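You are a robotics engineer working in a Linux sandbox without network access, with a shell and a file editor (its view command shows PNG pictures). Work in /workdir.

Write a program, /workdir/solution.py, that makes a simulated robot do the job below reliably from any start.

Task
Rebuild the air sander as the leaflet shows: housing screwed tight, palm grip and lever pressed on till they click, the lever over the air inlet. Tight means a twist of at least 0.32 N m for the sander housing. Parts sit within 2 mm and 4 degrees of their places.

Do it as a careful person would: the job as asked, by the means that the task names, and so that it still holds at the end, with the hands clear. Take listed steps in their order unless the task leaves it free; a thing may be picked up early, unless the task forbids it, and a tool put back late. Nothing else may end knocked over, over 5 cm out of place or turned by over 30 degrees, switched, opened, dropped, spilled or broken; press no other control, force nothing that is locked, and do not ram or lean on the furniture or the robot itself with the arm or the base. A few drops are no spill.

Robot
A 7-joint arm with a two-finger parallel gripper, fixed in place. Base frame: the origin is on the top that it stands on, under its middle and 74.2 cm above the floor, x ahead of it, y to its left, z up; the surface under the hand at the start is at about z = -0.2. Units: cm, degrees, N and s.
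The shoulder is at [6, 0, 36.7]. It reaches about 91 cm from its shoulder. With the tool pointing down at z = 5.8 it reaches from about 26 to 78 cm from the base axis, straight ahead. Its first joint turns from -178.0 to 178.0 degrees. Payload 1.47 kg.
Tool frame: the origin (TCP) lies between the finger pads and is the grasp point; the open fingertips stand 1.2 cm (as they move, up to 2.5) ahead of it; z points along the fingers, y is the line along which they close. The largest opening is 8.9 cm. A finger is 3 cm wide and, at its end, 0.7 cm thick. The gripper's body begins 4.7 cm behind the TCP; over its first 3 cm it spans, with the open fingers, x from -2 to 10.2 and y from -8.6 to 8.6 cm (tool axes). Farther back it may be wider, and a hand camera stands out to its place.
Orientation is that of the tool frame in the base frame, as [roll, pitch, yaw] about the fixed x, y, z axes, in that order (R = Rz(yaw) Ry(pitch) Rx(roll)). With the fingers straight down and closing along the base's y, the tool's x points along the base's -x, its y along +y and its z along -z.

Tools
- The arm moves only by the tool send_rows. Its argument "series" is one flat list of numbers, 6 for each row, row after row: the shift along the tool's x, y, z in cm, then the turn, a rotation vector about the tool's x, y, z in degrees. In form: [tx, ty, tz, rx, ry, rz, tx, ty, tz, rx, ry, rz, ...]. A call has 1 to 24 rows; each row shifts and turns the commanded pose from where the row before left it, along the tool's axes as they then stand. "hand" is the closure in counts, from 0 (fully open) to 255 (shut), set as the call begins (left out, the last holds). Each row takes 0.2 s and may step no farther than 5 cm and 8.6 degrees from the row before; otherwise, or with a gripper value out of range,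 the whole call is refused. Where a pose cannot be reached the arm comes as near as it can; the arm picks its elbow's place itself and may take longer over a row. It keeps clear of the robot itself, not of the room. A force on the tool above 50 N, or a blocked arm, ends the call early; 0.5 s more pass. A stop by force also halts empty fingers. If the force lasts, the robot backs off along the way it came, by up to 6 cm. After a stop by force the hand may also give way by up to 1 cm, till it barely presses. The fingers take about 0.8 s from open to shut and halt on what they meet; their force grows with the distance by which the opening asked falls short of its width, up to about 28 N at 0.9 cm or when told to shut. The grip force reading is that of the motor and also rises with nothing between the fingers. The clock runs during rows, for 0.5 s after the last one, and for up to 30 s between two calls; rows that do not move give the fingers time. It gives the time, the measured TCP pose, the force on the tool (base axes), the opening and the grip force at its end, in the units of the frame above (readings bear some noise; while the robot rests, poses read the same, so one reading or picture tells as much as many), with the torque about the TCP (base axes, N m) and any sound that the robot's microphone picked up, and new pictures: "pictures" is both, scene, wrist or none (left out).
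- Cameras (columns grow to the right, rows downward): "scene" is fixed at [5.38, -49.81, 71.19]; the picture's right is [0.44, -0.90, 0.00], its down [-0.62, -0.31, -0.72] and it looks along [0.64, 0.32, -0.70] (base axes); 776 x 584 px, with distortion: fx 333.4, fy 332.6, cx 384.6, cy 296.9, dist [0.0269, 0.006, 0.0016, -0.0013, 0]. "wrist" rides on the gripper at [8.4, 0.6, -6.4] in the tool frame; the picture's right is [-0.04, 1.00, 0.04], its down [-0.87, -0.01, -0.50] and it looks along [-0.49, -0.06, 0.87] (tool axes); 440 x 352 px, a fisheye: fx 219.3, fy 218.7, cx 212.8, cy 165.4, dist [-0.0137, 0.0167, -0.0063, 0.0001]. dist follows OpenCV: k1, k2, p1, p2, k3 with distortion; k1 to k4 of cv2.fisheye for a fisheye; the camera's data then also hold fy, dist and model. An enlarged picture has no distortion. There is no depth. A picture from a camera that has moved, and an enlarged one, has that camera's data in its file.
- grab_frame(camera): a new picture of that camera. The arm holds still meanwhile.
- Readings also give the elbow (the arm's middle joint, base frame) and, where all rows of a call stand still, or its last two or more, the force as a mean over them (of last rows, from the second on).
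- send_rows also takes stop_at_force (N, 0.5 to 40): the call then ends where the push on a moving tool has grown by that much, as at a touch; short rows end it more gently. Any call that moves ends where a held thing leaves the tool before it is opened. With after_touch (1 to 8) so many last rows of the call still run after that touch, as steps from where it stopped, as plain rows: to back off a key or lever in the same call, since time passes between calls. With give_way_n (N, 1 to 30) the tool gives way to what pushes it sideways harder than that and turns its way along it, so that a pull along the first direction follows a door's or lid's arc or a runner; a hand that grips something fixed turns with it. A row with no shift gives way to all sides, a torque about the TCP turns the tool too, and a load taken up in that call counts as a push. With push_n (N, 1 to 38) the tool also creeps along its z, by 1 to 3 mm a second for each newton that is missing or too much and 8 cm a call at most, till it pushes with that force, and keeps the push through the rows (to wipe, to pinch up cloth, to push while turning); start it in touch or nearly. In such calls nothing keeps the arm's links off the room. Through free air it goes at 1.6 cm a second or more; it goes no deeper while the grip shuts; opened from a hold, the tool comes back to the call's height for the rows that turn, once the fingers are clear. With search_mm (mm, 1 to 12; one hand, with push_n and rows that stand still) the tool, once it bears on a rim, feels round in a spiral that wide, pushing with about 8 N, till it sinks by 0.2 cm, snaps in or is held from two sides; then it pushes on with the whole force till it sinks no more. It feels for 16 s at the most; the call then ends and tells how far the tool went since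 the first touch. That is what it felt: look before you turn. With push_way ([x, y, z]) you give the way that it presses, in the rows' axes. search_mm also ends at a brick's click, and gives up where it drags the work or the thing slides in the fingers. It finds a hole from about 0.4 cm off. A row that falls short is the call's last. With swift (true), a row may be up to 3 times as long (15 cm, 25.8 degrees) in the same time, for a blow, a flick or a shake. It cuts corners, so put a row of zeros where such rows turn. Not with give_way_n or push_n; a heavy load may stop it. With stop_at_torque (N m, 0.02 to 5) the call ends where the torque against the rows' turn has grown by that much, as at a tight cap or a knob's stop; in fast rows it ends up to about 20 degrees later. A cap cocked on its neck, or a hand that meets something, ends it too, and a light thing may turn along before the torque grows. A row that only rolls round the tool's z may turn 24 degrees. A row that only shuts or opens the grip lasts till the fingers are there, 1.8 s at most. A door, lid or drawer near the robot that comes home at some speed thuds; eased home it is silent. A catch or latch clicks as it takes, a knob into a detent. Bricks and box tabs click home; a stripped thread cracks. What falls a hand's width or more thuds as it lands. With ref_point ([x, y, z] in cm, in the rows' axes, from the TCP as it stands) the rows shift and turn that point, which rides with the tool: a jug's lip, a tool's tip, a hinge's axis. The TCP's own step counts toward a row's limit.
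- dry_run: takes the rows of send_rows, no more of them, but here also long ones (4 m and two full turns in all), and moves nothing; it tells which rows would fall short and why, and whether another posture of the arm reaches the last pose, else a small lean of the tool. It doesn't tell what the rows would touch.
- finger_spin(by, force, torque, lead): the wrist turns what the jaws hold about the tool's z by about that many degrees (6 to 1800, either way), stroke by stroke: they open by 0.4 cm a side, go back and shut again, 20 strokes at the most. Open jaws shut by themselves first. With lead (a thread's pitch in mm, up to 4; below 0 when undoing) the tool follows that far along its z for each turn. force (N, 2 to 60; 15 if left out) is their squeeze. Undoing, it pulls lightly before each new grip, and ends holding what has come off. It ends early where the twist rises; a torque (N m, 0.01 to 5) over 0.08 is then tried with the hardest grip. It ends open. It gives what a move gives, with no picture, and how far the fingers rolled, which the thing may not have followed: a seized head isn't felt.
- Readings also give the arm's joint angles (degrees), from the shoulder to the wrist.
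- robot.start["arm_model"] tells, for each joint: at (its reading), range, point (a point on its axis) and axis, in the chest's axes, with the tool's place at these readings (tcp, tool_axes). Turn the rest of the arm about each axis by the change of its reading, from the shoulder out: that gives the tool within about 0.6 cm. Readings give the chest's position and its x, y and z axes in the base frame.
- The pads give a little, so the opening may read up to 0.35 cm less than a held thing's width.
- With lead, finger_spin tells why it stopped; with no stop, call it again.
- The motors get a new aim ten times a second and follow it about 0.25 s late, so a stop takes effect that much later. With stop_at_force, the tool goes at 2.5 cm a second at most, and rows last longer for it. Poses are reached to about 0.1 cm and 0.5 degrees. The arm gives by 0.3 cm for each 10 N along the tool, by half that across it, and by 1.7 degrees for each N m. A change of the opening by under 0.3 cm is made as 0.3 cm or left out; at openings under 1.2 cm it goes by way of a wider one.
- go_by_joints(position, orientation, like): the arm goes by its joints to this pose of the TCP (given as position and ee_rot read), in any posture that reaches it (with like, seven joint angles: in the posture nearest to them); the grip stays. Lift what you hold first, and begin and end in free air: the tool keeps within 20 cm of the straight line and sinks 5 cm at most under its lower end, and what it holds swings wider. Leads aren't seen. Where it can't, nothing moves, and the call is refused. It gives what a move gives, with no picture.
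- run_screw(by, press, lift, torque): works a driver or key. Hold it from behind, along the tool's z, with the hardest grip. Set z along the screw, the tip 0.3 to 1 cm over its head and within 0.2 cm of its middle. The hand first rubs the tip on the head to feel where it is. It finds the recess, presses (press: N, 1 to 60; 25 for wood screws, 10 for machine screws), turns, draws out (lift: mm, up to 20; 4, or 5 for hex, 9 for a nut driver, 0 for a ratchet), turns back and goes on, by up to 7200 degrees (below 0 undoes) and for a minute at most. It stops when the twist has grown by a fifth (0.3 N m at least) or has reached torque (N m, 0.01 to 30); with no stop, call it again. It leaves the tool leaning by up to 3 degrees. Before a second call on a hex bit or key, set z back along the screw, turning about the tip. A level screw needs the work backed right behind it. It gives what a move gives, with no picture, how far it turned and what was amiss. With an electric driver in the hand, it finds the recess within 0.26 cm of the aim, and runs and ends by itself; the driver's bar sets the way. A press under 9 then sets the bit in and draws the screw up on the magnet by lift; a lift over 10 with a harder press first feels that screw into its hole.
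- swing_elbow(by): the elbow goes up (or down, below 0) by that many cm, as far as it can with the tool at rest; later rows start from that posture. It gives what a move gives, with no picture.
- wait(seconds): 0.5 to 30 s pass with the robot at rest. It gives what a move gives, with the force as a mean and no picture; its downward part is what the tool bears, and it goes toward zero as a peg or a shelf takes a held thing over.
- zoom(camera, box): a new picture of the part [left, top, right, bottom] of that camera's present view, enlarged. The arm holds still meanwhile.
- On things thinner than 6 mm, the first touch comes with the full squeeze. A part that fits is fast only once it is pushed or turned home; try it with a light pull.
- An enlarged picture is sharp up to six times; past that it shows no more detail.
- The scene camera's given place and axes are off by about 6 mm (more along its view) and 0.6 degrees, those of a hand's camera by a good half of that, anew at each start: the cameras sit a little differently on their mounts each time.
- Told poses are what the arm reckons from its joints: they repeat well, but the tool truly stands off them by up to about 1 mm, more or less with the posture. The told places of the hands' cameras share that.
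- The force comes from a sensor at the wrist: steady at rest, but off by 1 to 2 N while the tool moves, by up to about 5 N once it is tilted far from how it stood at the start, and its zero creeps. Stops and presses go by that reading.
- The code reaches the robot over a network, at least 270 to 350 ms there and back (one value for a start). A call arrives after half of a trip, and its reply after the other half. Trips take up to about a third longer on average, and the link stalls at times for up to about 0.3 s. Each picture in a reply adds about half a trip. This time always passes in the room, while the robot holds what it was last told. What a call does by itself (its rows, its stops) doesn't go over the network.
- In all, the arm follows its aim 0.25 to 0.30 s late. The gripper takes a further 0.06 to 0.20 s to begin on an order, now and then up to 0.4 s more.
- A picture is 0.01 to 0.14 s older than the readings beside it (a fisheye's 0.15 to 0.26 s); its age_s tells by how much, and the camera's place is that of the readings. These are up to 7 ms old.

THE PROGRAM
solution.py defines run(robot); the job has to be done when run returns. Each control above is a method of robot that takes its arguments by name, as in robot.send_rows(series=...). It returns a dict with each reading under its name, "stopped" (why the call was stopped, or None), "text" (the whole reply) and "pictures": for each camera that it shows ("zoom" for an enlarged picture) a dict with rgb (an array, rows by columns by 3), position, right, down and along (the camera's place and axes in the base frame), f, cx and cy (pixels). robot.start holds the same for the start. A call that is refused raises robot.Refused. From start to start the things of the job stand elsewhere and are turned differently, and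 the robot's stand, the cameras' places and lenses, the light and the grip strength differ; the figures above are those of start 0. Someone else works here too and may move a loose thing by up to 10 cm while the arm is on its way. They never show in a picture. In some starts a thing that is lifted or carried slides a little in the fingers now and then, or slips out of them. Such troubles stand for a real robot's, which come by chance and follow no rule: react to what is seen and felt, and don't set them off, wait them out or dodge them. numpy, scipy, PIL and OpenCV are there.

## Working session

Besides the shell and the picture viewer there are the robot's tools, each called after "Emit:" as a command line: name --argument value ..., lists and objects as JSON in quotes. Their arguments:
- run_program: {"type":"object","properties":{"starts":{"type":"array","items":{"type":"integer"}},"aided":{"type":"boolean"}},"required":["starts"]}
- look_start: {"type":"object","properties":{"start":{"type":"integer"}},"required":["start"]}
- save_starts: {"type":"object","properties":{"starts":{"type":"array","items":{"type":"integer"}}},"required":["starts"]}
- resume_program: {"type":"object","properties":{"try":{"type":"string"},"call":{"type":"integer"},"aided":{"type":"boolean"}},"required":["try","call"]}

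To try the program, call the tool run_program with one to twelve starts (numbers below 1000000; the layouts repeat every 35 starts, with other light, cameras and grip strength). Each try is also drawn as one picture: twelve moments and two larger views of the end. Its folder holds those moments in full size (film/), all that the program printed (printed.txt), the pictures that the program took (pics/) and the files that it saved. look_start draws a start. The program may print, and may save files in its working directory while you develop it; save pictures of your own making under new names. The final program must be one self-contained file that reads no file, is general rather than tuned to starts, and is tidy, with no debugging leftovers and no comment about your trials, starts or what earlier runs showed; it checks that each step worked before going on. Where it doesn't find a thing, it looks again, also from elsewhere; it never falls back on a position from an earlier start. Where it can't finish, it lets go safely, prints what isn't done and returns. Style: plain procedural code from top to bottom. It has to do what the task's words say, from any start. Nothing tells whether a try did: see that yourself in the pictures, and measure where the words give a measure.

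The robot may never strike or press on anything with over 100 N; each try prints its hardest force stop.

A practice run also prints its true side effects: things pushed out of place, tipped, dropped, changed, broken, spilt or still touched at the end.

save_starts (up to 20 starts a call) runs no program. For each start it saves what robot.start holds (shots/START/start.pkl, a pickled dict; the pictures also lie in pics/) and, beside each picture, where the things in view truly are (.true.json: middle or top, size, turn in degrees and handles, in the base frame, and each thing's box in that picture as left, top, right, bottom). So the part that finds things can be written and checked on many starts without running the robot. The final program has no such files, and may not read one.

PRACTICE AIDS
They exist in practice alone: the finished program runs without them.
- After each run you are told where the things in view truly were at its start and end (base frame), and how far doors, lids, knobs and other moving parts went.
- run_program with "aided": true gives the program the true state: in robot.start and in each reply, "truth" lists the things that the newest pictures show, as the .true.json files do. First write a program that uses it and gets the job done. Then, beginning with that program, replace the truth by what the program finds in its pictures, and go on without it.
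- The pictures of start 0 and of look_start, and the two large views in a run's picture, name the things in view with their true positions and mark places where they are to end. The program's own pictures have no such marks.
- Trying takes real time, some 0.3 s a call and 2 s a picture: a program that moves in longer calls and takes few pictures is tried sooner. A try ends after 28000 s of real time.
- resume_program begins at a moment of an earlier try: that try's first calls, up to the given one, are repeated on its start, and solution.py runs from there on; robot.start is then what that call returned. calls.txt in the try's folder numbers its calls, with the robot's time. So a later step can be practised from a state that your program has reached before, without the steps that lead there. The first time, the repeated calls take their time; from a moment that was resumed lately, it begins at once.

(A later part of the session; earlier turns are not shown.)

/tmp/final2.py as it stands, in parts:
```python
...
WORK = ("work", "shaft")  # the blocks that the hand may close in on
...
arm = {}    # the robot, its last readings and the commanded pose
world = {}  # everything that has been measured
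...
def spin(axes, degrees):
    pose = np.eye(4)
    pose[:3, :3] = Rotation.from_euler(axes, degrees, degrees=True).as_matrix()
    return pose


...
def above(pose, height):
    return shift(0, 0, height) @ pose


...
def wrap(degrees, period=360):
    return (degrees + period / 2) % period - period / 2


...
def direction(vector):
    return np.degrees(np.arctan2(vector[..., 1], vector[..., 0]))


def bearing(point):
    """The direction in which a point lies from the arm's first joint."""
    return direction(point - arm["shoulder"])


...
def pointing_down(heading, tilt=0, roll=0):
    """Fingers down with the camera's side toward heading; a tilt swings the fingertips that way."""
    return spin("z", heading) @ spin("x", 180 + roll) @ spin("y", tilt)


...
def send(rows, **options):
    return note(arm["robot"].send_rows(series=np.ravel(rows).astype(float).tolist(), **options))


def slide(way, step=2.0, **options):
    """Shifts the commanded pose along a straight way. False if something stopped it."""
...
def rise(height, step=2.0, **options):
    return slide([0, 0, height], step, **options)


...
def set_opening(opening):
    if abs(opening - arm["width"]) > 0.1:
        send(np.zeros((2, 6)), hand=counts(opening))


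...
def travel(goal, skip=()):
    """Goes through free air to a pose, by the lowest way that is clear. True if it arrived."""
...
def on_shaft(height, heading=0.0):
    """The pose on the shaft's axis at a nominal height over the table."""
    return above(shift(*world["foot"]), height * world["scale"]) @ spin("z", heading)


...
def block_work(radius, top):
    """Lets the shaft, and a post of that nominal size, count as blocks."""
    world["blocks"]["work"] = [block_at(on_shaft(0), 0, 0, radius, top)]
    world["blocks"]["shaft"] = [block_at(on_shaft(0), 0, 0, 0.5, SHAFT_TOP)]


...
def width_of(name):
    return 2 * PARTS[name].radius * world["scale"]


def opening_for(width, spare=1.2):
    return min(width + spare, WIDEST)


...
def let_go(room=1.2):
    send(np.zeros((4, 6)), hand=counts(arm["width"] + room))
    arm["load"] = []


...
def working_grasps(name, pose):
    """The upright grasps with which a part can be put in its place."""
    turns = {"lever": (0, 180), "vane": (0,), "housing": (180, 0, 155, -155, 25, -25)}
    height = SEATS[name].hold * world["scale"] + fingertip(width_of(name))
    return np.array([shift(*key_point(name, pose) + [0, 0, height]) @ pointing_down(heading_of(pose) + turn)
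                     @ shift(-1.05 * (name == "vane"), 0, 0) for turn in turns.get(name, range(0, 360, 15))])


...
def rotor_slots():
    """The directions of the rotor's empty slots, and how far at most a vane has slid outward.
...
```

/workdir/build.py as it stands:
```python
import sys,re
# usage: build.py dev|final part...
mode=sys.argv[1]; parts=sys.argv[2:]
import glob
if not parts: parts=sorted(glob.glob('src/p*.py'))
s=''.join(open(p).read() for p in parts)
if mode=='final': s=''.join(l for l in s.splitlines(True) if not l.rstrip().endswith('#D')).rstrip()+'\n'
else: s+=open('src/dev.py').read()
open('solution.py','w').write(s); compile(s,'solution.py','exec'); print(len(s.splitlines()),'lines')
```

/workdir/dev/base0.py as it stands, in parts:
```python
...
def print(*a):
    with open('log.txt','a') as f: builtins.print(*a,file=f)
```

View /workdir/runs/050_start399/film.png

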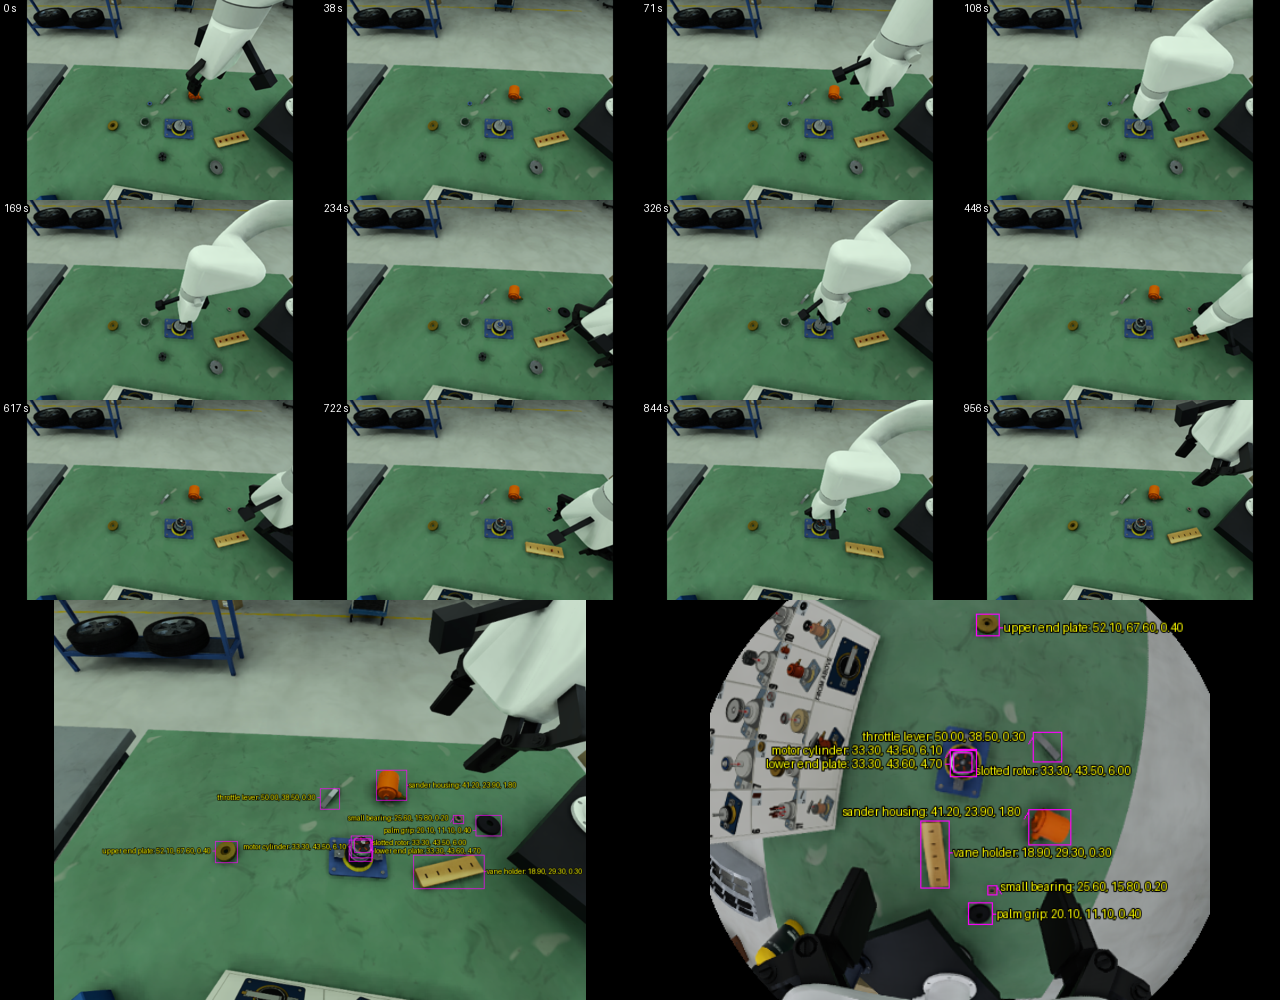

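```bash
cd /workdir && python3 -c "
import cv2,numpy as np
ims=[]
for n in (359,394,445,457,469,481,493):
    im=cv2.imread(f'runs/050_start399/pics/{n}_zoom.png'); print(n,im.shape)
    im=cv2.resize(im,(400,400)); cv2.putText(im,str(n),(5,20),0,.7,(0,255,255),2); ims.append(im)
ims.append(ims[0]*0)
cv2.imwrite('v/a399.png',np.vstack([np.hstack(ims[:4]),np.hstack(ims[4:])]))"
```

```text
359 (440, 440, 3)
394 (440, 440, 3)[ WARN:0@0.044] global loadsave.cpp:275 findDecoder imread_('runs/050_start399/pics/445_zoom.png'): can't open/read file: check file path/integrity
Traceback (most recent call last):
  File "<string>", line 5, in <module>
    im=cv2.imread(f'runs/050_start399/pics/{n}_zoom.png'); print(n,im.shape)
                                                                   ^^^^^^^^
AttributeError: 'NoneType' object has no attribute 'shape'
```

View /workdir/v/a399.png

```text
The path /workdir/v/a399.png does not exist. Please provide a valid path.
```

```bash
cd /workdir && ls runs/050_start399/pics | grep png | tail -32 | tr '\n' ' '; grep -c . runs/050_start399/calls.txt; grep zoom runs/050_start399/calls.txt | tail -32 | awk '{printf "%s ",$1}'
```

```text
359_zoom.png 362_zoom.png 363_zoom.png 366_zoom.png 371_zoom.png 394_zoom.png 397_zoom.png 398_zoom.png 401_zoom.png 406_zoom.png 423_zoom.png 426_zoom.png 427_zoom.png 430_zoom.png 434_zoom.png 457_zoom.png 460_zoom.png 461_zoom.png 465_zoom.png 469_zoom.png 497_zoom.png 510_zoom.png 522_zoom.png 535_zoom.png 548_zoom.png 551_zoom.png 552_zoom.png 555_zoom.png 559_zoom.png 574_zoom.png 575_zoom.png 578_zoom.png 523
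314 317 318 321 325 347 350 351 354 358 374 377 378 381 385 407 410 411 414 418 445 457 469 481 493 496 497 500 504 518 519 522 
```

```bash
cd /workdir && python3 -c "
import cv2,numpy as np
ims=[]
for n in (359,423,457,497,510,522,535,548):
    im=cv2.imread(f'runs/050_start399/pics/{n}_zoom.png')
    im=cv2.resize(im,(400,400)); cv2.putText(im,str(n),(5,20),0,.7,(0,255,255),2); ims.append(im)
cv2.imwrite('v/a399.png',np.vstack([np.hstack(ims[:4]),np.hstack(ims[4:])]))"
```

```text
(no output)
```

View /workdir/v/a399.png

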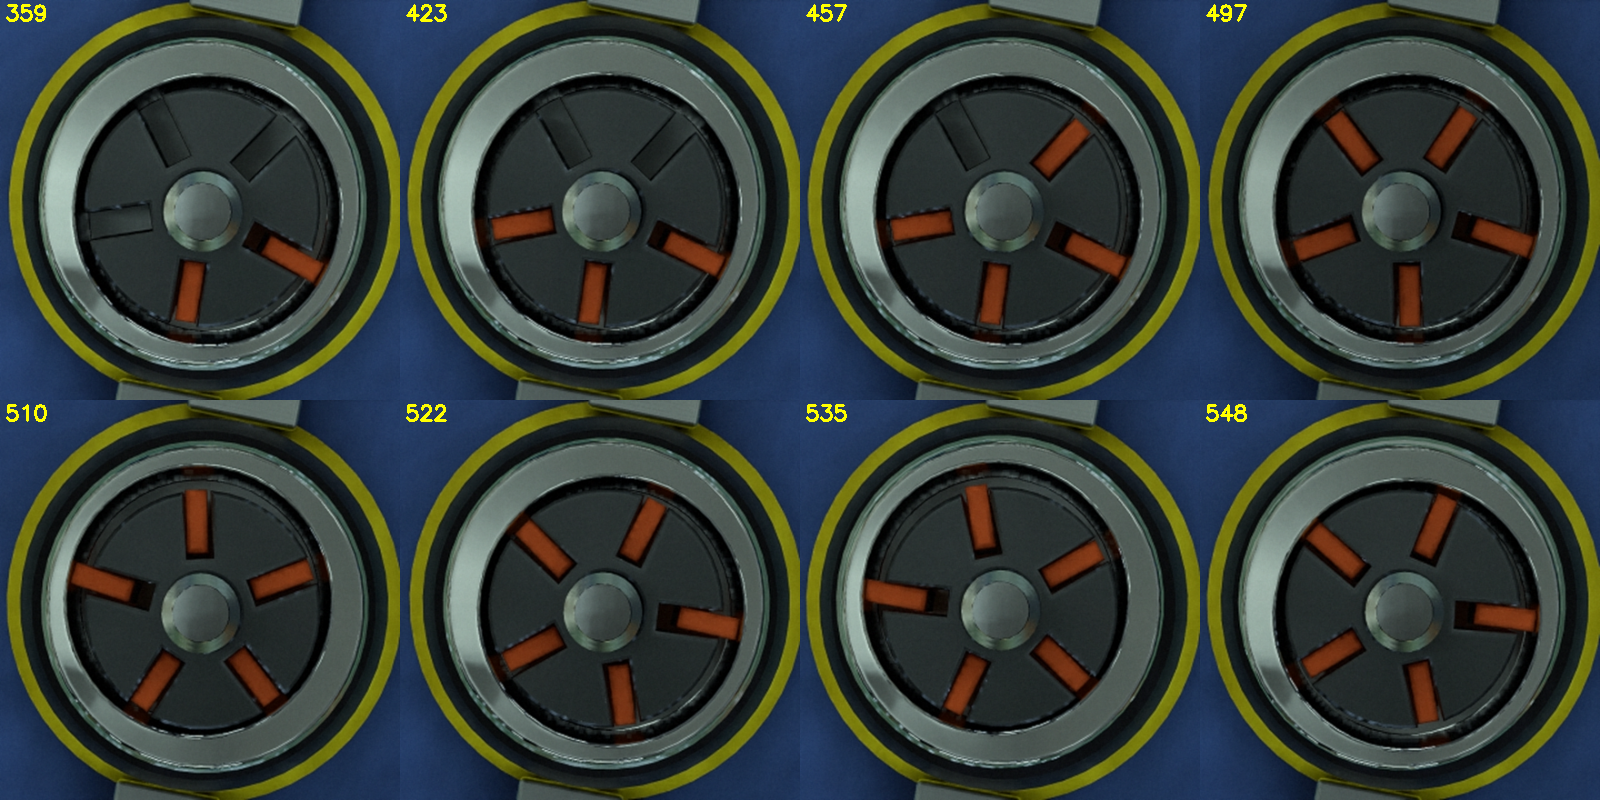

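```bash
cd /workdir && python3 build.py dev && cat dev/res.py src/dev.py src/p1_arm.py
```

```text
1907 lines
# res.py TRY bodyfile [nodev]: builds a solution.py for resume_program, with the world of that try
import sys,glob,base64,zlib,pickle,subprocess
exec(open('dev/off.py').read())
VERB[0]=0
L=loadw(sys.argv[1]); lens={k:v for k,v in arm['lens'].items() if k in('model','dist','f','fy','cx','cy','told')}; lens['rgb']=np.zeros((352,440,3),'u1')
w=dict(world); w['room']=(np.minimum(w['room'],15)*4).round().astype('i1'); w.pop('views',0); w['floor']=w['floor'][66,66]
blob=base64.b64encode(zlib.compress(pickle.dumps((w,{k:arm[k] for k in('model','chest','shoulder','camera','white')},lens)),9)).decode()
subprocess.run(['python3','build.py','dev']); s=open('solution.py').read()
body=open(sys.argv[2]).read()
s=s.replace('_run=run\n',f'''def _run(robot):
    import base64,zlib
    w,a,lens=_pk.loads(zlib.decompress(base64.b64decode("{blob}")))
    world.update(w); world['room']=w['room']/4.; world['floor']=table_grid(w['floor'],66,ROOM_CELL); arm.update(a,lens=lens,robot=robot,heard='',load=[],tag='res',misses=0)
    note(robot.start); arm['aim']=arm['pose']
'''+''.join('    '+l for l in body.splitlines(True)))
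open('solution.py','w').write(s); compile(s,'s','exec'); print(len(s))


# ---- dev harness
import pickle as _pk, time as _tm, traceback as _tb
_L=[]; _N=[0]
np.set_printoptions(suppress=True,linewidth=200,precision=3)
def _f(a):
    if isinstance(a,(float,np.floating)): return f'{a:.3f}'
    return str(a)
def log(*a):
    with open('log.txt','a') as f: print(*[_f(x) for x in a],file=f)
_SK=('time_s','position','ee_rot','ft_force','torque','width','finger_force','joint angles','elbow','chest position','chest axes','mean force',"joints allow a turn about the tool's z of")
class _Spy:
    def __init__(s,r): s.r=r; s.start=r.start; s.Refused=r.Refused
    def __getattr__(s,n):
        def call(**k):
            _N[0]+=1
            try: r=getattr(s.r,n)(**k)
            except s.r.Refused as e: log(f'#{_N[0]} REFUSED',n,k,e); raise
            if r.get('pictures'):
                for c,p in r['pictures'].items():
                    p['i']=len(_L); p=dict(p); p['jpg']=cv2.imencode('.png',p.pop('rgb'))[1]
                    p.update(truth=r.get('truth'),pose=arm.get('pose'),width=arm.get('width'),tag=arm.get('tag',''),call=_N[0],mount=world.get('mount'),scale=world.get('scale'),table=world.get('table'),foot=world.get('foot')); _L.append(p); arm['truth']=r.get('truth')
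                log(f'#{_N[0]} pic {len(_L)-1}',n,arm.get('tag',''))
            elif 'position' in r:
                ex=' | '.join(l for l in r['text'].split('\n') if l.split(':')[0] not in _SK).replace("stops so far: 1, the hardest at 50 N","").replace("the force on the tool changed by as much as was asked; the commanded pose now lies on the row's line, as far along as the tool got",'TOUCH')
                log(f"#{_N[0]} {r['time_s']}",n[:4],r['position'],'F',r['ft_force'],'Tz',r['torque'][2],'w',r['width'],np.round(r['joint angles']).astype(int) if n[0]=='g' else {a:b for a,b in k.items() if a not in('series','seconds')} or '',ex)
            return r
        return call
_TN={'lower plate':'lower end plate','upper plate':'upper end plate','rotor':'slotted rotor','cylinder':'motor cylinder','vane':'rotor vane','holder':'vane holder','housing':'sander housing','lever':'throttle lever'}
def _fit(views,name,guess,best):
    import sys
    for v in views: _L[v['i']].setdefault('fits',[]).append((name,sys._getframe(2).f_code.co_name,guess,*best))
def _rough(views,name,rough):
    _L[views[-1]['i']]['rough']=(name,rough,[v['i'] for v in views],{k:__import__('copy').deepcopy(world[k]) for k in('blocks','fallen','parts')})
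def _err(name,pose):
    T=[t for t in arm.get('truth') or [] if t['name']==_TN.get(name,name)]
    if not T: return ''
    m=middle_of(name,pose); t=min(T,key=lambda t:norm(m-t['centre']))
    if name=='housing': m=carried(sized(pose),[1.62,0,3.78])
    return f"TRUE err {np.round(10*(m-t['centre']),1)} yaw {wrap(heading_of(pose)-t['yaw'],{'rotor':72,'vane':180,'holder':180}.get(name,360)):.0f} tilt {t['tilt']}"
def _final():
    arm['tag']='final'; close_view(on_shaft(8)[:3,3],9)
_run=run
def run(robot):
    try: _run(_Spy(robot))
    except BaseException: log(_tb.format_exc()); raise
    finally:
        log('cpu',_tm.process_time()); _pk.dump((_L,{k:v for k,v in world.items() if k!='room'},{k:v for k,v in arm.items() if k in('model','chest','shoulder','camera','white')}),open('log.pkl','wb'))
# ---------------------------------------------------------------- geometry

def shift(x, y, z):
    pose = np.eye(4)
    pose[:3, 3] = x, y, z
    return pose


def spin(axes, degrees):
    pose = np.eye(4)
    pose[:3, :3] = Rotation.from_euler(axes, degrees, degrees=True).as_matrix()
    return pose


def moved(x):
    """The pose for three shifts and a rotation vector."""
    pose = shift(*x[:3])
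    pose[:3, :3] = Rotation.from_rotvec(x[3:6], degrees=True).as_matrix()
    return pose


def above(pose, height):
    return shift(0, 0, height) @ pose


def carried(pose, points):
    return np.asarray(points) @ pose[:3, :3].T + pose[:3, 3]


def wrap(degrees, period=360):
    return (degrees + period / 2) % period - period / 2


def likeliest(pairs):
    """The pair of a score and a pose that scores highest."""
    return max(pairs, key=lambda pair: pair[0])


def direction(vector):
    return np.degrees(np.arctan2(vector[..., 1], vector[..., 0]))


def bearing(point):
    """The direction in which a point lies from the arm's first joint."""
    return direction(point - arm["shoulder"])


def reach(point):
    return norm((point - arm["shoulder"])[..., :2], axis=-1)


def on_table(points):
    return points * np.array([1, 1, 0]) + [0, 0, world["table"]]


def height_of(point):
    """The nominal height of a point over the table."""
    return (point[2] - world["table"]) / world["scale"]


def heading_of(pose):
    return direction(pose[..., :3, 0])


def lean(pose):
    return np.degrees(np.arccos(np.clip(pose[2, 2], -1, 1)))


def pointing_down(heading, tilt=0, roll=0):
    """Fingers down with the camera's side toward heading; a tilt swings the fingertips that way."""
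    return spin("z", heading) @ spin("x", 180 + roll) @ spin("y", tilt)


# ---------------------------------------------------------------- the arm's shape and reach

def fingertip(opening):
    """How far the fingertips stand ahead of the TCP."""
    return np.sqrt(5.5 ** 2 - (opening / 2 - 0.9) ** 2) - 3


def forward(joints):
    """Tool poses, joint axes and points on those axes, for rows of joint angles."""
    model = arm["model"]
    pose = np.tile(shift(*arm["chest"]), (len(joints), 1, 1))
    axes, points = [], []
    for axis, point, angles in zip(model["axis"], model["point"], (joints - model["at"]).T):
        axes.append(pose[:, :3, :3] @ axis)
        points.append(pose[:, :3, :3] @ point + pose[:, :3, 3])
        turn = Rotation.from_rotvec(np.outer(angles, axis) / norm(axis), degrees=True).as_matrix()
        pose[:, :3, :3] = pose[:, :3, :3] @ turn
        pose[:, :3, 3] = points[-1] - pose[:, :3, :3] @ point
    tool = shift(*model["tcp"])
    tool[:3, :3] = np.transpose(model["tool_axes"])
    return pose @ tool, np.stack(axes, 1), np.stack(points, 1)


def postures(poses, like=None):
    """Joint angles for tool poses, NaN where out of reach. The elbow stays up, or as in like."""
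    poses = np.array(poses)
    low, high = np.transpose(arm["model"]["range"]) + [[3], [-3]]
    high[0], low[1], low[3], high[3], low[5] = 112, -40, 38, 174, -82
    joints = np.tile([0., 20, 0, 115, 0, 40, 0] if like is None else like, (len(poses), 1))
    if like is None:
        joints[:, 0] = bearing(poses[:, :3, 3] - 25 * poses[:, :3, 2])
        joints[:, 6] = wrap(joints[:, 0] - direction(poses[:, :3, 1]) - 90)
    for _ in range(30):
        now, axes, points = forward(joints)
        turn = Rotation.from_matrix(poses[:, :3, :3] @ now[:, :3, :3].swapaxes(1, 2))
        error = np.c_[(poses - now)[:, :3, 3] / 30, turn.as_rotvec()]
        rates = np.dstack([np.cross(axes, now[:, None, :3, 3] - points) / 30, axes])
        rates[:, 2] = 0
        pull = np.linalg.solve(rates.swapaxes(1, 2) @ rates + 1e-3 * np.eye(6), error[..., None])
        step = np.degrees(rates @ pull)[..., 0]
        joints += step / np.maximum(1, abs(step).max(1, keepdims=True) / 20)
        joints[:, :6] = np.clip(joints, low, high)[:, :6]
    joints[:, 6] = wrap(joints[:, 6])
    joints[(norm(error, axis=1) > 2e-3) | (abs(joints[:, 6]) > high[6])] = np.nan
    return joints


def hand_balls(opening):
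    """Balls (x, y, z, radius) in the tool frame that cover the hand."""
    tip, half = fingertip(opening), opening / 2
    x, y, z = arm["camera"][:3, 3]
    balls = [(0, 0, -10, 4.3), (0, 0, -14.5, 4.8), (0, 0, -19, 5.2), (0, 0, -24, 6),
             (-3.8, 0, -9.3, 2.5), (-3.8, 0, -11.5, 2.5), (5, 0, -10, 3)]
    for side in (-1, 1):
        balls += [(along, side * (half + 0.35), tip - back, 0.35)
                  for along in (-1.15, 0, 1.15) for back in (0.35, 1.6, 3.2)]
        balls += [(0, side * (half + out), tip - back, size)
                  for out, back, size in ((0.8, 1.8, 0.8), (1.3, 3.8, 1.4), (2.0, 6.0, 1.9))]
        balls += [(0, side * (half + 2.4), -6, 2.4), (0, side * 1.8, -7, 2.6),
                  (x, y + side, z - 0.7, 2.7)]
    return np.array(balls)


def hand_height(pose, opening):
    """How far the hand's lowest point is over the table."""
    balls = hand_balls(opening)
    return (carried(pose, balls[:, :3])[:, 2] - balls[:, 3]).min() - world["table"]


def clearance(joints, opening, skip=(), load=()):
    """For rows of joint angles, the least gap between the arm with its load and anything else."""
    gap = np.full(len(joints), -99.0)
    valid = ~np.isnan(joints[:, 0])
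    if not valid.any():
        return gap
    poses, _, points = forward(joints[valid])
    balls = np.vstack([hand_balls(opening), *load])
    forearm = np.stack([points[:, 5] + share * (points[:, 3] - points[:, 5])
                        for share in (0, 0.25, 0.5)], 1)
    at = np.hstack([balls[:, :3] @ poses[:, :3, :3].swapaxes(1, 2) + poses[:, None, :3, 3], forearm])
    size = np.r_[balls[:, 3], 6, 6.5, 6.5]
    free = (distance_to_things(at, skip) - size).min(1)
    floor = (at[..., 2] - size).min(1) - world["table"]
    gap[valid] = np.where(floor < 0, floor - 5, free)
    return gap


def distance_to_blocks(at, skip=()):
    """From points to the nearest block: x, y, heading, half length, half width, rounding and top."""
    x, y, heading, length, width, rounding, top = np.transpose(
        [block for name, group in world["blocks"].items() if name not in skip for block in group])
    local = (at[..., :1] - x + 1j * (at[..., 1:2] - y)) * np.exp(-1j * np.radians(heading))
    beside = np.hypot((abs(local.real) - length).clip(0), (abs(local.imag) - width).clip(0))
    return np.hypot((beside - rounding).clip(0), (at[..., 2:] - top).clip(0)).min(-1)


def distance_to_things(at, skip=()):
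    """From points to the bulky things and to the blocks that stand for all the others."""
    bulky = at[..., 2] - ROOM_HEIGHT
    if "room" in world:
        cells = np.moveaxis((at - world["floor"][0, 0]) / ROOM_CELL, -1, 0)
        bulky = ndimage.map_coordinates(world["room"], cells, order=1, mode="nearest")
    return np.minimum(bulky, distance_to_blocks(at, skip))


def room_at(poses, opening, skip=()):
    """The clearance at each of some tool poses, for an arm that comes down to it from above."""
    gaps = clearance(postures([*poses, *above(np.array(poses), HOVER)]), opening, skip)
    return gaps.reshape(2, -1).min(0)


# ---------------------------------------------------------------- moving

def note(reply):
    """Keeps the readings of a reply."""
    arm["pose"] = shift(*reply["position"]) @ spin("xyz", reply["ee_rot"])
    arm["joints"] = np.array(reply["joint angles"], float)
    arm["width"] = reply["width"]
    arm["force"] = np.array(reply["ft_force"], float)
    arm["twist"] = reply["torque"][2]
    arm["steady"] = False
    if "heard" in reply["text"]:
        arm["heard"] += reply["text"].split("heard", 1)[1]
    if "left the tool" in reply["text"]:
        settle()  # till the fingers have shut on whatever is left
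    if "the measured one" in reply["text"] or "out of reach" in reply["text"]:
        arm["aim"] = arm["pose"]
    return reply


def settle():
    if not arm["steady"]:
        note(arm["robot"].wait(seconds=0.5))
        arm["steady"] = True


def send(rows, **options):
    return note(arm["robot"].send_rows(series=np.ravel(rows).astype(float).tolist(), **options))


def slide(way, step=2.0, **options):
    """Shifts the commanded pose along a straight way. False if something stopped it."""
    start, way = arm["aim"], np.array(way, float)
    count = int(np.clip(np.ceil(norm(way) / step), 1, 24))
    arm["aim"] = shift(*way) @ start
    reply = send([np.r_[way @ start[:3, :3] / count, 0, 0, 0]] * count, **options)
    if reply["stopped"] and arm["aim"] is not arm["pose"]:
        share = (arm["pose"] - start)[:3, 3] @ way / max(way @ way, 1e-6)
        arm["aim"] = shift(*(np.clip(share, 0, 1) * way)) @ start
    return not reply["stopped"]


def rise(height, step=2.0, **options):
    return slide([0, 0, height], step, **options)


def counts(opening):
    return int(np.clip(round(255 * (1 - opening / WIDEST)), 0, 255))


def set_opening(opening):
    if abs(opening - arm["width"]) > 0.1:
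        send(np.zeros((2, 6)), hand=counts(opening))


def swing(goal, joints, splits=2):
    """A move by the joints, in halves if the robot finds no way in one go. True if it arrived."""
    angles = Rotation.from_matrix(goal[:3, :3]).as_euler("xyz", degrees=True)
    try:
        reply = arm["robot"].go_by_joints(position=goal[:3, 3].tolist(), orientation=angles.tolist(),
                                          like=joints.tolist())
    except arm["robot"].Refused:
        halfway = (arm["joints"] + joints) / 2
        return (splits > 0 and swing(forward(halfway[None])[0][0], halfway, splits - 1)
                and swing(goal, joints, splits - 1))
    arm["aim"] = goal
    return not note(reply)["stopped"]


def drawn_back(pose, height):
    """A pose raised to at least that height and drawn toward the middle of the arm's range."""
    place = pose[:3, 3]
    up = max(0, world["table"] + height - place[2])
    outward = np.clip(np.clip(reach(place), 32, 62) - reach(place), -0.6 * up, 0.6 * up)
    return shift(*carried(spin("z", bearing(place)), [outward, 0, up])) @ pose


def travel(goal, skip=()):
    """Goes through free air to a pose, by the lowest way that is clear. True if it arrived."""
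    start, last = arm["joints"], postures([goal])[0]
    ends = clearance(np.array([start, last]), arm["width"], skip, arm["load"])
    wanted = min(2.0, ends.min() - 0.2)
    routes = []
    for height in (0, 9, 14, 19, 26, 36, 48, 56):
        out, back = drawn_back(arm["pose"], height), drawn_back(goal, height)
        stops = np.array([start, postures([out], start)[0], postures([back])[0], last])
        stops = stops[~np.isnan(stops[:, 0]) | [False, False, False, True]]
        path = np.vstack([np.linspace(a, b, 30) for a, b in zip(stops, stops[1:])])
        sink = min(arm["pose"][2, 3], goal[2, 3]) - forward(np.nan_to_num(path))[0][:, 2, 3].min()
        gap = clearance(path, arm["width"], skip, arm["load"]).min()
        routes.append((min(gap, wanted) - 0.01 * (sink > 1), -height, stops))
        if routes[-1][0] >= wanted:
            break
    gap, _, stops = max(routes, key=lambda route: route[:2])
    log("travel", goal[:3, 3], "ends", ends, "gap", gap, "via", -_)  #D
    if gap < min(-0.1, ends[0] - 0.3):
        return False
    for a, b in zip(stops, stops[1:]):
        pieces = int(np.ceil((abs(b - a) / [40, 50, 40, 70, 60, 60, 140]).max()))
        for joints in np.linspace(a, b, pieces + 1)[1:]:
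            if min(abs(joints - arm["joints"]).max(), abs(joints - last).max()) > 1:
                if not swing(forward(joints[None])[0][0], joints):
                    return False
    return swing(goal, last)
```

Emit:
run_program --starts '[399]' --aided true

```text
start 399: the program ran to its end; ended at 1467 s after 813 calls; force stops 0; side effects: none; picture: runs/051_start399/film.png
truly, at the start (base frame, cm): large bearing middle [52.1, 46.9, 0.2], turned 91.0 degrees; lower end plate middle [13.2, 42.5, 0.6], turned -179.0 degrees; slotted rotor middle [28.2, 56.9, 0.7], turned -141.0 degrees; motor cylinder middle [44.7, 54.6, 0.7], turned -79.0 degrees; rotor vane middle [13.9, 23.0, 1.1], turned -23.0 degrees; rotor vane middle [15.0, 25.5, 1.1], turned -23.0 degrees; rotor vane middle [16.1, 28.1, 1.1], turned -25.0 degrees; rotor vane middle [17.2, 30.7, 1.1], turned -30.0 degrees; rotor vane middle [18.3, 33.3, 1.1], turned 161.0 degrees; upper end plate middle [52.1, 67.6, 0.4], turned -164.0 degrees; small bearing middle [25.6, 15.8, 0.2], turned -45.0 degrees; sander housing middle [41.2, 23.9, 1.8], turned -142.0 degrees; palm grip middle [20.1, 11.1, 0.4], turned 56.0 degrees; throttle lever middle [50.0, 38.5, 0.3], turned 107.0 degrees; vane holder middle [16.1, 28.1, 0.3], turned 67.0 degrees; leaflet middle [9.0, 67.9, 13.7], turned 47.0 degrees
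truly, at the end (base frame, cm): sander housing middle [34.5, 44.6, 7.0], turned 40.0 degrees; palm grip middle [33.3, 43.5, 9.6], turned 89.0 degrees; throttle lever middle [34.4, 44.5, 10.7], turned 40.0 degrees; vane holder middle [18.9, 29.4, 0.3], turned 67.0 degrees
The sander is rebuilt.
```

```bash
cd /workdir && cat dev/off.py && cat src/p5_handle.py && grep -E "slots|EV" runs/051_start399/log.txt
```

```text
import sys,glob,pickle
sys.path.insert(0,'/workdir')
from sheet import sheet
for _p in sorted(glob.glob('/workdir/src/p*.py')): exec(compile(open(_p).read(),_p,'exec'))
np.set_printoptions(suppress=True,linewidth=200,precision=3)
def log(*a):
    if VERB[0]: print(*[f'{x:.3f}' if isinstance(x,float) else x for x in a])
VERB=[1]
def load(d,tags=None):
    d=sorted(glob.glob(f'/workdir/runs/*{d}'))[-1]
    L,w,a=pickle.load(open(d+'/log.pkl','rb')); world.clear(); world.update(w); world.setdefault('fallen',{'vane'}); world.setdefault('vanes in holder',True); arm.update(a); arm.setdefault('white',np.ones(3,'f')); out=[]
    for i,p in enumerate(L):
        if i==0 and tags: as_view(dict(p,rgb=cv2.imdecode(p['jpg'],1)))
        if tags and not any(p['tag'].startswith(t) for t in tags): continue
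        p['rgb']=cv2.imdecode(p.pop('jpg'),1); p['i']=i; out.append(as_view(p))
    return out
def bgr(v): return v['rgb'][:,:,::-1].copy()
def lab(im,t):
    im=np.ascontiguousarray(im); cv2.putText(im,str(t),(3,18),0,0.6,(255,255,255),3); cv2.putText(im,str(t),(3,18),0,0.6,(0,0,200),1); return im
def draw(v,pts,k=1,im=None,ok=None):
    if im is None: im=cv2.resize(bgr(v),None,fx=k,fy=k,interpolation=cv2.INTER_CUBIC)
    for i,u in enumerate((pixels(v,pts)+.5)*k-.5):
        cv2.circle(im,(int(round(u[0])),int(round(u[1]))),1,(255,0,255) if ok is None or ok[i] else (255,255,0),-1)
    return im
TN={'lower plate':'lower end plate','upper plate':'upper end plate','rotor':'slotted rotor','cylinder':'motor cylinder','vane':'rotor vane','holder':'vane holder','housing':'sander housing','lever':'throttle lever'}
def drawfit(v,n,P,k=1):
    o=outline(n,carried(inv(P),eye(v)[:3,3])); C=sized(inv(eye(v))@P); at,nr,w=find_edges(v,o,C,2)
    g=((pixels(v,carried(C,o[:,:3]))-at)*nr).sum(1)
    return draw(v,carried(C,o[:,:3]),k,ok=(w>.2)&(abs(g)<1.5))
def _fit(*a): pass
def _rough(*a): pass
def _err(*a): return ''
def loadw(d):
    L=load(d); W=[v for v in L if v.get('model')=='fisheye' and v['tag'].startswith('finding')]
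    arm['lens']=W[0]; map_room(W[-7:]); return L
# ---------------------------------------------------------------- picking up and putting down

def width_of(name):
    return 2 * PARTS[name].radius * world["scale"]


def opening_for(width, spare=1.2):
    return min(width + spare, WIDEST)


def holding(width):
    return abs(arm["width"] - width) < max(0.2, 0.25 * width)


def dropped(name):
    """Whether the fingers have lost their part. It is then looked for from under the hand on."""
    if arm["width"] < 0.1 and arm["load"]:
        log("EV lost")  #D
        world["parts"][name] = shift(*on_table(arm["pose"][:3, 3]))
        world["fallen"].add(name)
        arm["load"] = []
    return not arm["load"]


def floor_for(name, pose):
    """How low the fingertips may come beside a part."""
    heights = carried(sized(pose), corners(name))[:, 2]
    return max(heights.min(), world["table"]) + min(0.15, 0.25 * np.ptp(heights) - 0.06)


def grasp_at(point, heading, tilt, roll, width, floor):
    """The tool pose with the low end of the pads at a point, or as near as a floor allows."""
    tip = fingertip(width)
    pose = shift(*point) @ pointing_down(heading, tilt, roll) @ shift(np.clip(tilt / 20, -1, 1), 0, 0.5 - tip)
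    ends = [(x, y * (width / 2 + 1.3), tip) for x in (-1.5, 1.5) for y in (-1, 1)]
    return above(pose, max(0, floor - carried(pose, ends)[:, 2].min()))


def varied(costs, spread):
    """Costs that change with each miss, so that the same choice is not made again."""
    return costs + np.random.default_rng(arm["misses"]).uniform(0, spread * arm["misses"], len(costs))


def best_of(poses, costs, opening, skip):
    """The index of the tool pose with the least cost and room to spare, or None."""
    gaps = room_at(poses, opening, skip)
    costs = np.where(gaps > 0.15, varied(costs, 20) - 60 * np.minimum(gaps, 1.2), np.inf)
    return None if np.isinf(costs.min()) else costs.argmin()


def look_again(name, pose):
    """The pose of a part from where the hand hovers, or None if it is no longer there."""
    if name in world["fallen"] and lean(pose) > 0.01:
        return pose
    view = part_view(name, pose)
    if lean(pose) > 45 or name == "holder":
        shown = covered(view, carried(sized(pose), corners(name)[:24]))
        share = colours(view)[PARTS[name].colour][shown].sum() / max(shown.sum(), 1)
        log("again", name, share)  #D
        return pose if share > 0.6 else None
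    found, now = measure(name, [view], variants(pose, (0, 10, -10), (0, 0.2)),
                         (0.2, 0.2, 0.003, 0.05, 0.05, 5), (12, 7, 4, 2))
    log("again", name, found, (now - pose)[:3, 3], lean(now))  #D
    if found < 0.55 or norm((now - pose)[:3, 3]) > 0.5:
        return None
    return shift(*(now - pose)[:2, 3], 0) @ pose


def let_go(room=1.2):
    send(np.zeros((4, 6)), hand=counts(arm["width"] + room))
    arm["load"] = []


def lift_to(height):
    """Raises the TCP to a height. If what it holds sticks, it lets go of that and gives False."""
    rise(np.clip(height - arm["aim"][2, 3], 0, 1.2), 0.4)
    came = arm["force"][2] > -10 and rise(height - arm["aim"][2, 3], 0.5, stop_at_force=10)
    stuck = not came and arm["width"] > 0.1
    if stuck:
        log("EV stuck")  #D
        let_go()
    if not came:
        rise(height - arm["aim"][2, 3])
    return not stuck


def squared(name, pose):
    """A part's pose once the closing fingers have turned it square to themselves."""
    flat = abs(pose[2, 2]) > 0.7
    askew = wrap(direction(pose[:3, 0 if flat else 2]) - direction(arm["pose"][:3, 1]), 90)
    return about_middle(name, pose, spin("z", -askew)) if PARTS[name].length or not flat else pose


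def pick_up(name, pose, grasp, opening):
    """Grips a part, deeper after each miss, and lifts it. Gives its pose in the tool's frame, or None."""
    arm["misses"] += 1
    set_opening(opening)
    if not travel(above(grasp, HOVER)):
        log("EV noway")  #D
        return None
    now = look_again(name, pose)
    if now is None:
        log("EV gone")  #D
        return None
    way = (now - pose + grasp - arm["pose"])[:3, 3]
    slide(way * [1, 1, 0.2])
    deeper = 0.3 * min(arm["misses"] - 1, 4) * (name in world["fallen"] and name != "housing")
    if not rise(0.8 * way[2] - deeper, 0.4, stop_at_force=4):
        rise(0.15)
    reached = arm["pose"][2, 3] - grasp[2, 3] < 1.3
    if reached:
        send(np.zeros((4, 6)), hand=255)
    if not reached or arm["width"] < 0.1:
        log("EV nogrip")  #D
        world["fallen"].add(name)
        rise(grasp[2, 3] + HOVER - arm["aim"][2, 3])
        return None
    held = inv(arm["pose"]) @ squared(name, now)
    arm["load"] = [np.c_[carried(sized(held), corners(name)), np.full(len(corners(name)), 0.3)]]
    world["blocks"].pop(name, None)
    lift_to(grasp[2, 3] + HOVER)
    if dropped(name):
        return None
    arm["misses"] = 0
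    return held


def free_places(name, stance):
    """Poses on the table for a part that rests as in stance, the handiest first."""
    middle, stance = middle_of(name, stance) * [1, 1, 0], grounded(name, stance)
    inland = ndimage.distance_transform_edt(hull_of(lumps(world["bare"])[0])) * ROOM_CELL > 10
    spots = world["floor"][::3, ::3][(inland & (abs(reach(world["floor"]) - 46) < 22))[::3, ::3]]
    turns = np.repeat([np.arange(-180, 180, 22.5)], len(spots), 0).ravel()
    poses = np.tile([spin("z", turn) @ shift(*-middle) @ stance for turn in turns[:16]], (len(spots), 1, 1))
    poses[:, :2, 3] += np.repeat(spots[:, :2], 16, 0)
    points = (sized(poses) @ np.c_[corners(name), np.ones(len(corners(name)))].T)[:, :3].swapaxes(1, 2)
    cost = 0.2 * norm(points.mean(1) - middle, axis=1) + 0.005 * abs(turns)
    cost += (abs(reach(points) - 46) - 19).clip(0).max(1)
    gaps = distance_to_things(points * [1, 1, 0], [name]).min(1)
    cost += (3.5 - gaps).clip(0)
    cost += (14 - distance_to_things(points.mean(1) + [0, 0, 15], [name])).clip(0)
    cost[gaps < 1] = np.inf
    return poses[np.argsort(varied(cost, 3))[:320]]


def set_down(name, held, places, later=()):
    """Puts the held part at the first of some places with room for that, and for a later grasp."""
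    opening, tools = opening_for(arm["width"]), places @ inv(held)
    tools = above(tools, max(0, 0.01 - hand_height(tools[0], opening)))
    gaps = clearance(postures(above(tools, HOVER)), opening, load=arm["load"])
    gaps = np.minimum(gaps, room_at(tools, opening))
    for grasps in later:
        gaps = np.minimum(gaps, np.max([room_at(places @ grasp, opening) for grasp in grasps], 0))
    for tool in tools[np.argsort(-np.minimum(gaps, 1.5), kind="stable")[:4]]:
        if dropped(name) or travel(above(tool, HOVER)):
            break
    for short, step in ((0.7, 0.3), (-0.25, 0.12)):
        way = min(lowest(name, arm["pose"] @ held) - world["table"], hand_height(arm["pose"], opening) - 0.15)
        if dropped(name) or not rise(short - way, step, stop_at_force=3):
            break
    if lowest(name, arm["pose"] @ held) > world["table"] + 1.5:
        log("EV high")  #D
        world["fallen"].add(name)
    if not dropped(name):
        remember(name, grounded(name, arm["pose"] @ held))
        let_go()
    slide(HOVER * (np.array([0, 0, 0.5]) - arm["aim"][:3, 2]), 1.5)


def pinches(name, pose):
    """Where a part can be pinched as it lies: a point, the width, the hand's headings and an extra depth."""
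    length, radius, height = PARTS[name][:3]
    middle, axis = [0, 0, height / 2], pose[:3, 2]
    across = pose[:3, 1] if length else np.cross(axis, [0, 0, 1])
    ways = [([SOCKET * (name == "lever"), 0, height / 2], 2 * radius, across, 0),
            (middle, 2 * length, pose[:3, 0], 0), (middle, height, axis, 0)]
    if name == "holder":
        ways += [([along, 0, height / 2], 2 * radius, across, 0) for along in (-4.2, 4.2)]
    if name == "housing":
        # End to end, the fingertips stay short of the stud.
        ways = [([0, 0, 2.1], 2 * radius, across, 0.6), ([0, 0, 3.25], 6.5, axis, -1.7)]
    return [(carried(sized(pose), point), width * world["scale"],
             direction(closing) + np.arange(90, 450, 180 if norm(closing) > 0.1 else 15), depth)
            for point, width, closing, depth in ways if 0 < width < 7.5 and abs(closing[2]) < 0.72]


def loose_grasps(name, pose):
    """Kinds of grasp for moving a part as it lies, the surest first.

    Each has an opening, the blocks that the fingers may come down on, tool poses and their costs.
    """
    heights, floor = carried(sized(pose), corners(name))[:, 2], floor_for(name, pose)
    for level in (heights.min() + 0.3, min(heights.max() - 0.3, heights.min() + 1)):
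        low = [other for other, group in world["blocks"].items() if all(block[-1] < level for block in group)]
        for (point, width, headings, depth), spare in product(pinches(name, pose), (2.6, 1.2, 0.5)):
            opening, rolls = opening_for(width, spare), (0, 15, -15, 30, -30) if depth > 0 else [0]
            skews = [0] + [skew for skew in (15, -15, 30, -30) if len(headings) == 2
                           and width + 0.05 * abs(skew) < (opening - 0.3) * np.cos(np.radians(skew))]
            ways = np.array([(heading + skew, tilt, roll, abs(tilt) + 2 * abs(skew) + 2 * abs(roll))
                             for heading, skew, tilt, roll in product(headings, skews, TILTS, rolls)])
            grasps = [grasp_at(point, *way[:3], width, floor) for way in ways] @ shift(0, 0, depth)
            yield opening, [name, *low], grasps, ways[:, 3] + 0.05 * abs(wrap(ways[:, 0] - bearing(point)))


def move_part(name, pose, places, later=(), insist=False):
    """Lifts a part as it lies and puts it down elsewhere. False if there is no way to grip it.

    It prefers a grasp that suits the first of the places, or insists on one.
    """
    for opening, skip, grasps, costs in loose_grasps(name, pose):
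        unsuited = room_at(above(places[0], 0.1) @ inv(pose) @ grasps, opening, [name]) < 0.15
        costs[unsuited] += np.inf if insist else 70
        best = best_of(grasps, costs, opening, skip)
        if best is not None:
            log("move", name, "cost", costs[best], "opening", opening)  #D
            held = pick_up(name, pose, grasps[best], opening)
            if held is not None:
                set_down(name, held, places, later)
            return True
    log("EV nograsp")  #D
    return False


def tipping_grasps(name, pose):
    """Slanted grasps for tipping a part onto its underside, and its pose after each.

    One that is upside down is turned just so far that it falls the right way; the housing, onto its side.
    """
    point, width, headings, _ = pinches(name, pose)[0]
    back, tilts = {"housing": (0.3, (50, -35)), "vane": (0.75, (64,))}.get(name, (0, (64,)))
    grasps, ends, floor = [], [], floor_for(name, pose)
    for heading in headings[::1 + len(headings) // 12]:
        ahead = spin("z", heading)
        hold = point - carried(ahead, [back, 0, 0.5])
        angle = np.degrees(np.arctan2(-pose[:3, 2] @ ahead[:3, 0], pose[2, 2]))
        angle %= 360 if name in (*ONE_WAY_UP, "housing") else 180
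        turn = angle - 90 if name == "housing" and angle > 110 else min(angle, 120)
        for tilt in tilts if angle < 200 else ():
            grasps.append(grasp_at(hold, heading + 180 * (tilt < 0), tilt, 0, width, floor))
            ends.append(about_middle(name, pose, ahead @ spin("y", turn) @ inv(ahead)))
    return np.array(grasps), ends, opening_for(width, 1.8)


def tip_up(name, pose):
    """Turns a part the right way up, or first lays it where the hand has room for that."""
    grasps, ends, opening = tipping_grasps(name, pose)
    best = best_of(grasps, 50 * (grasps[:, 2, 0] < 0), opening, [name])
    if best is None or arm["misses"] % 3 == 2:
        return move_part(name, pose, free_places(name, pose), [inv(pose) @ grasps])
    log("EV tip")  #D
    held = pick_up(name, pose, grasps[best], opening)
    if held is not None:
        stands = name == "housing" and lean(ends[best]) < 45
        later = [working_grasps(name, np.eye(4))[:2]] if stands else []
        set_down(name, held, free_places(name, ends[best]), later)
    return True


def working_grasps(name, pose):
    """The upright grasps with which a part can be put in its place."""
    turns = {"lever": (0, 180), "vane": (0,), "housing": (180, 0, 155, -155, 25, -25)}
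    height = SEATS[name].hold * world["scale"] + fingertip(width_of(name))
    return np.array([shift(*key_point(name, pose) + [0, 0, height]) @ pointing_down(heading_of(pose) + turn)
                     @ shift(-1.05 * (name == "vane"), 0, 0) for turn in turns.get(name, range(0, 360, 15))])


def plan_transfer(name, poses, homes):
    """The best part pose, grasp and home among the given ones, or None if none is in reach."""
    width, skip = opening_for(width_of(name)), [name]
    if name == "vane":
        poses, skip = [*poses, *(poses @ spin("z", 180))], [name, "holder", "vanes"]
    wanted = bearing(world["foot"]) + 90 * (name == "housing")
    options = [(pose, grasp) for pose in poses for grasp in working_grasps(name, pose)]
    ends = [min(homes, key=lambda home: abs(wrap(heading_of(home @ inv(pose) @ grasp) - wanted)))
            for pose, grasp in options]
    tools = [end @ inv(levelled(pose)) @ grasp for end, (pose, grasp) in zip(ends, options)]
    grasps = np.array(options)[:, 1]
    costs = 0.2 * abs(wrap(heading_of(grasps) - bearing(grasps[:, :3, 3])))
    costs += 100 * (name == "housing") * abs(np.sin(np.radians(heading_of(grasps) - heading_of(poses[0]))))
    costs[room_at(tools, width, WORK) < 0.15] = np.inf
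    best = best_of(grasps, costs, width, skip)
    return None if best is None else (*options[best], ends[best], tools[best])


def levelled(pose):
    return shift(*pose[:3, 3]) @ spin("z", heading_of(pose))


slots 0.806 19.904 [-0.095  0.023  0.001] [-0.131 -0.139 -0.138 -0.128 -0.136] -0.123 0
slots 0.781 19.520 [-0.012 -0.061  0.001] [-0.13  -0.134 -0.133  0.738 -0.132] -0.127 0.061
slots 0.884 19.211 [ 0.039 -0.278  0.001] [-0.127 -0.131 -0.13   0.736  0.731] -0.122 0.020
slots 0.826 18.066 [ 0.469 -0.339  0.   ] [-0.129 -0.131  0.741  0.743  0.735] -0.126 0.048
slots 0.794 18.075 [ 0.432 -0.32   0.   ] [-0.132 -0.131  0.734  0.737  0.736] -0.125 0.049
slots 0.910 16.820 [-0.233 -0.276  0.001] [ 0.736 -0.129  0.738  0.739  0.732] -0.125 0.018
slots 0.852 22.957 [ 0.229 -0.416  0.001] [0.727 0.737 0.737 0.74  0.732] -0.124 0.064
EV tip
EV feel 10.810
```

```bash
cd /workdir && cat > /tmp/b1.py <<'E'
def state():
    rotor_slots()
    T=arm['truth']; r=[t for t in T if t['name']=='slotted rotor'][0]; c=[t for t in T if t['name']=='motor cylinder'][0]
    V=[(norm(np.subtract(t['centre'],r['centre'])[:2])/world['scale'],direction(np.subtract(t['centre'],r['centre'])),wrap(t['yaw']-r['yaw'],36)) for t in T if t['name']=='rotor vane']
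    print('rotor',np.round(10*(r['centre']-world['foot'])[:2],1),r['yaw'],'cyl',np.round(10*(c['centre']-world['foot'])[:2],1),c['yaw'],c['tilt'],' '.join('%.2f@%d/%+d'%v for v in V))
    return max(V)[1]
block_work(2.4, 7.14)
for k in range(2):
    d=state()
    name='cylinder'
    hover = above(working_grasps(name, on_shaft(5.28))[0], 2.8)
    hover[:3, :3] = pointing_down(bearing(world["foot"]) + 90)[:3, :3]
    set_opening(opening_for(width_of(name)))
    travel(hover, WORK); slide((above(hover, -2.8) - arm["pose"])[:3, 3], 0.5, stop_at_force=8)
    send(np.zeros((3, 6)), hand=255)
    u=-spin('z',d)[:3,0]; p0=arm['pose'][:3,3]
    for s in [1]*5+[-1]*5:
        slide(0.05*s*u); print('%.2f/%.1f'%(10*(arm['pose'][:3,3]-p0)@u,arm['force']@u),end=' ')
    print()
    if k: send([[0, 0, 0, 0, 0, 7.5]] * 24, push_n=4, stop_at_torque=0.15)
    let_go(); rise(2.8)
    if k: send([[0, 0, 0, 0, 0, -15]] * 12)
state()
E
python3 dev/res.py 051_start399 /tmp/b1.py
```

```text
1907 lines
3219509
```

Emit:
resume_program --try "050_start399" --call 444 --aided true

```text
start 399: the program ran to its end; ended at 856 s after 45 calls; force stops 0; side effects: none; picture: runs/052_start399/film.png
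truly, at the start (base frame, cm): large bearing middle [52.1, 46.9, 0.2], turned 91.0 degrees; lower end plate middle [13.2, 42.5, 0.6], turned -179.0 degrees; slotted rotor middle [28.2, 56.9, 0.7], turned -141.0 degrees; motor cylinder middle [44.7, 54.6, 0.7], turned -79.0 degrees; rotor vane middle [13.9, 23.0, 1.1], turned -23.0 degrees; rotor vane middle [15.0, 25.5, 1.1], turned -23.0 degrees; rotor vane middle [16.1, 28.1, 1.1], turned -25.0 degrees; rotor vane middle [17.2, 30.7, 1.1], turned -30.0 degrees; rotor vane middle [18.3, 33.3, 1.1], turned 161.0 degrees; upper end plate middle [52.1, 67.6, 0.4], turned -164.0 degrees; small bearing middle [25.6, 15.8, 0.2], turned -45.0 degrees; sander housing middle [41.2, 23.9, 1.8], turned -142.0 degrees; palm grip middle [20.1, 11.1, 0.4], turned 56.0 degrees; throttle lever middle [50.0, 38.5, 0.3], turned 107.0 degrees; vane holder middle [16.1, 28.1, 0.3], turned 67.0 degrees; leaflet middle [9.0, 67.9, 13.7], turned 47.0 degrees
truly, at the end (base frame, cm): lower end plate middle [33.3, 43.5, 4.7], turned -24.0 degrees; slotted rotor middle [33.3, 43.5, 6.0], turned 62.0 degrees; motor cylinder middle [33.4, 43.5, 6.1], turned 104.0 degrees; rotor vane middle [32.3, 43.0, 6.0], turned -154.0 degrees; rotor vane middle [33.5, 42.5, 6.0], turned -81.0 degrees; rotor vane middle [33.8, 44.6, 6.0], turned 62.0 degrees; rotor vane middle [32.4, 44.5, 6.0], turned 132.0 degrees; rotor vane middle [34.4, 43.4, 6.0], turned 170.0 degrees; upper end plate middle [52.1, 67.6, 0.4], turned -164.0 degrees; small bearing middle [25.6, 15.8, 0.2], turned -45.0 degrees; sander housing middle [41.2, 23.9, 1.8], turned -142.0 degrees; palm grip middle [20.1, 11.1, 0.4], turned 56.0 degrees; throttle lever middle [50.0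, 38.5, 0.3], turned 107.0 degrees; vane holder middle [15.3, 34.5, 0.3], turned 45.0 degrees; leaflet middle [9.0, 67.9, 13.7], turned 47.0 degrees
rotor [ 0.2 -0.3] -117.0 cyl [0.2 0.7] -76.0 0 1.12@26/-2 1.12@100/-1 1.12@-116/-2 1.34@-41/-4 1.10@174/-1
0.00/-0.2 0.50/-1.1 0.65/-1.1 0.65/-2.6 0.65/-2.7 0.65/-2.7 0.65/-1.4 0.65/-0.7 -0.07/-0.1 -0.07/0.0 
rotor [ 0.2 -0.3] -118.0 cyl [ 0.2 -0.3] -76.0 0 1.03@29/-1 1.12@100/+0 1.12@-116/-1 1.27@-44/-3 1.12@169/-1
0.00/0.0 0.57/-1.2 0.64/-2.0 0.71/-3.1 0.71/-4.4 0.64/-3.3 0.64/-3.2 0.64/-1.4 0.64/-1.0 0.57/-0.7 
rotor [ 0.2 -0.3] 62.0 cyl [ 1.2 -0.3] 104.0 0 1.12@-153/+0 1.02@-78/+1 1.21@65/+0 1.34@131/-2 1.10@-5/+0
```

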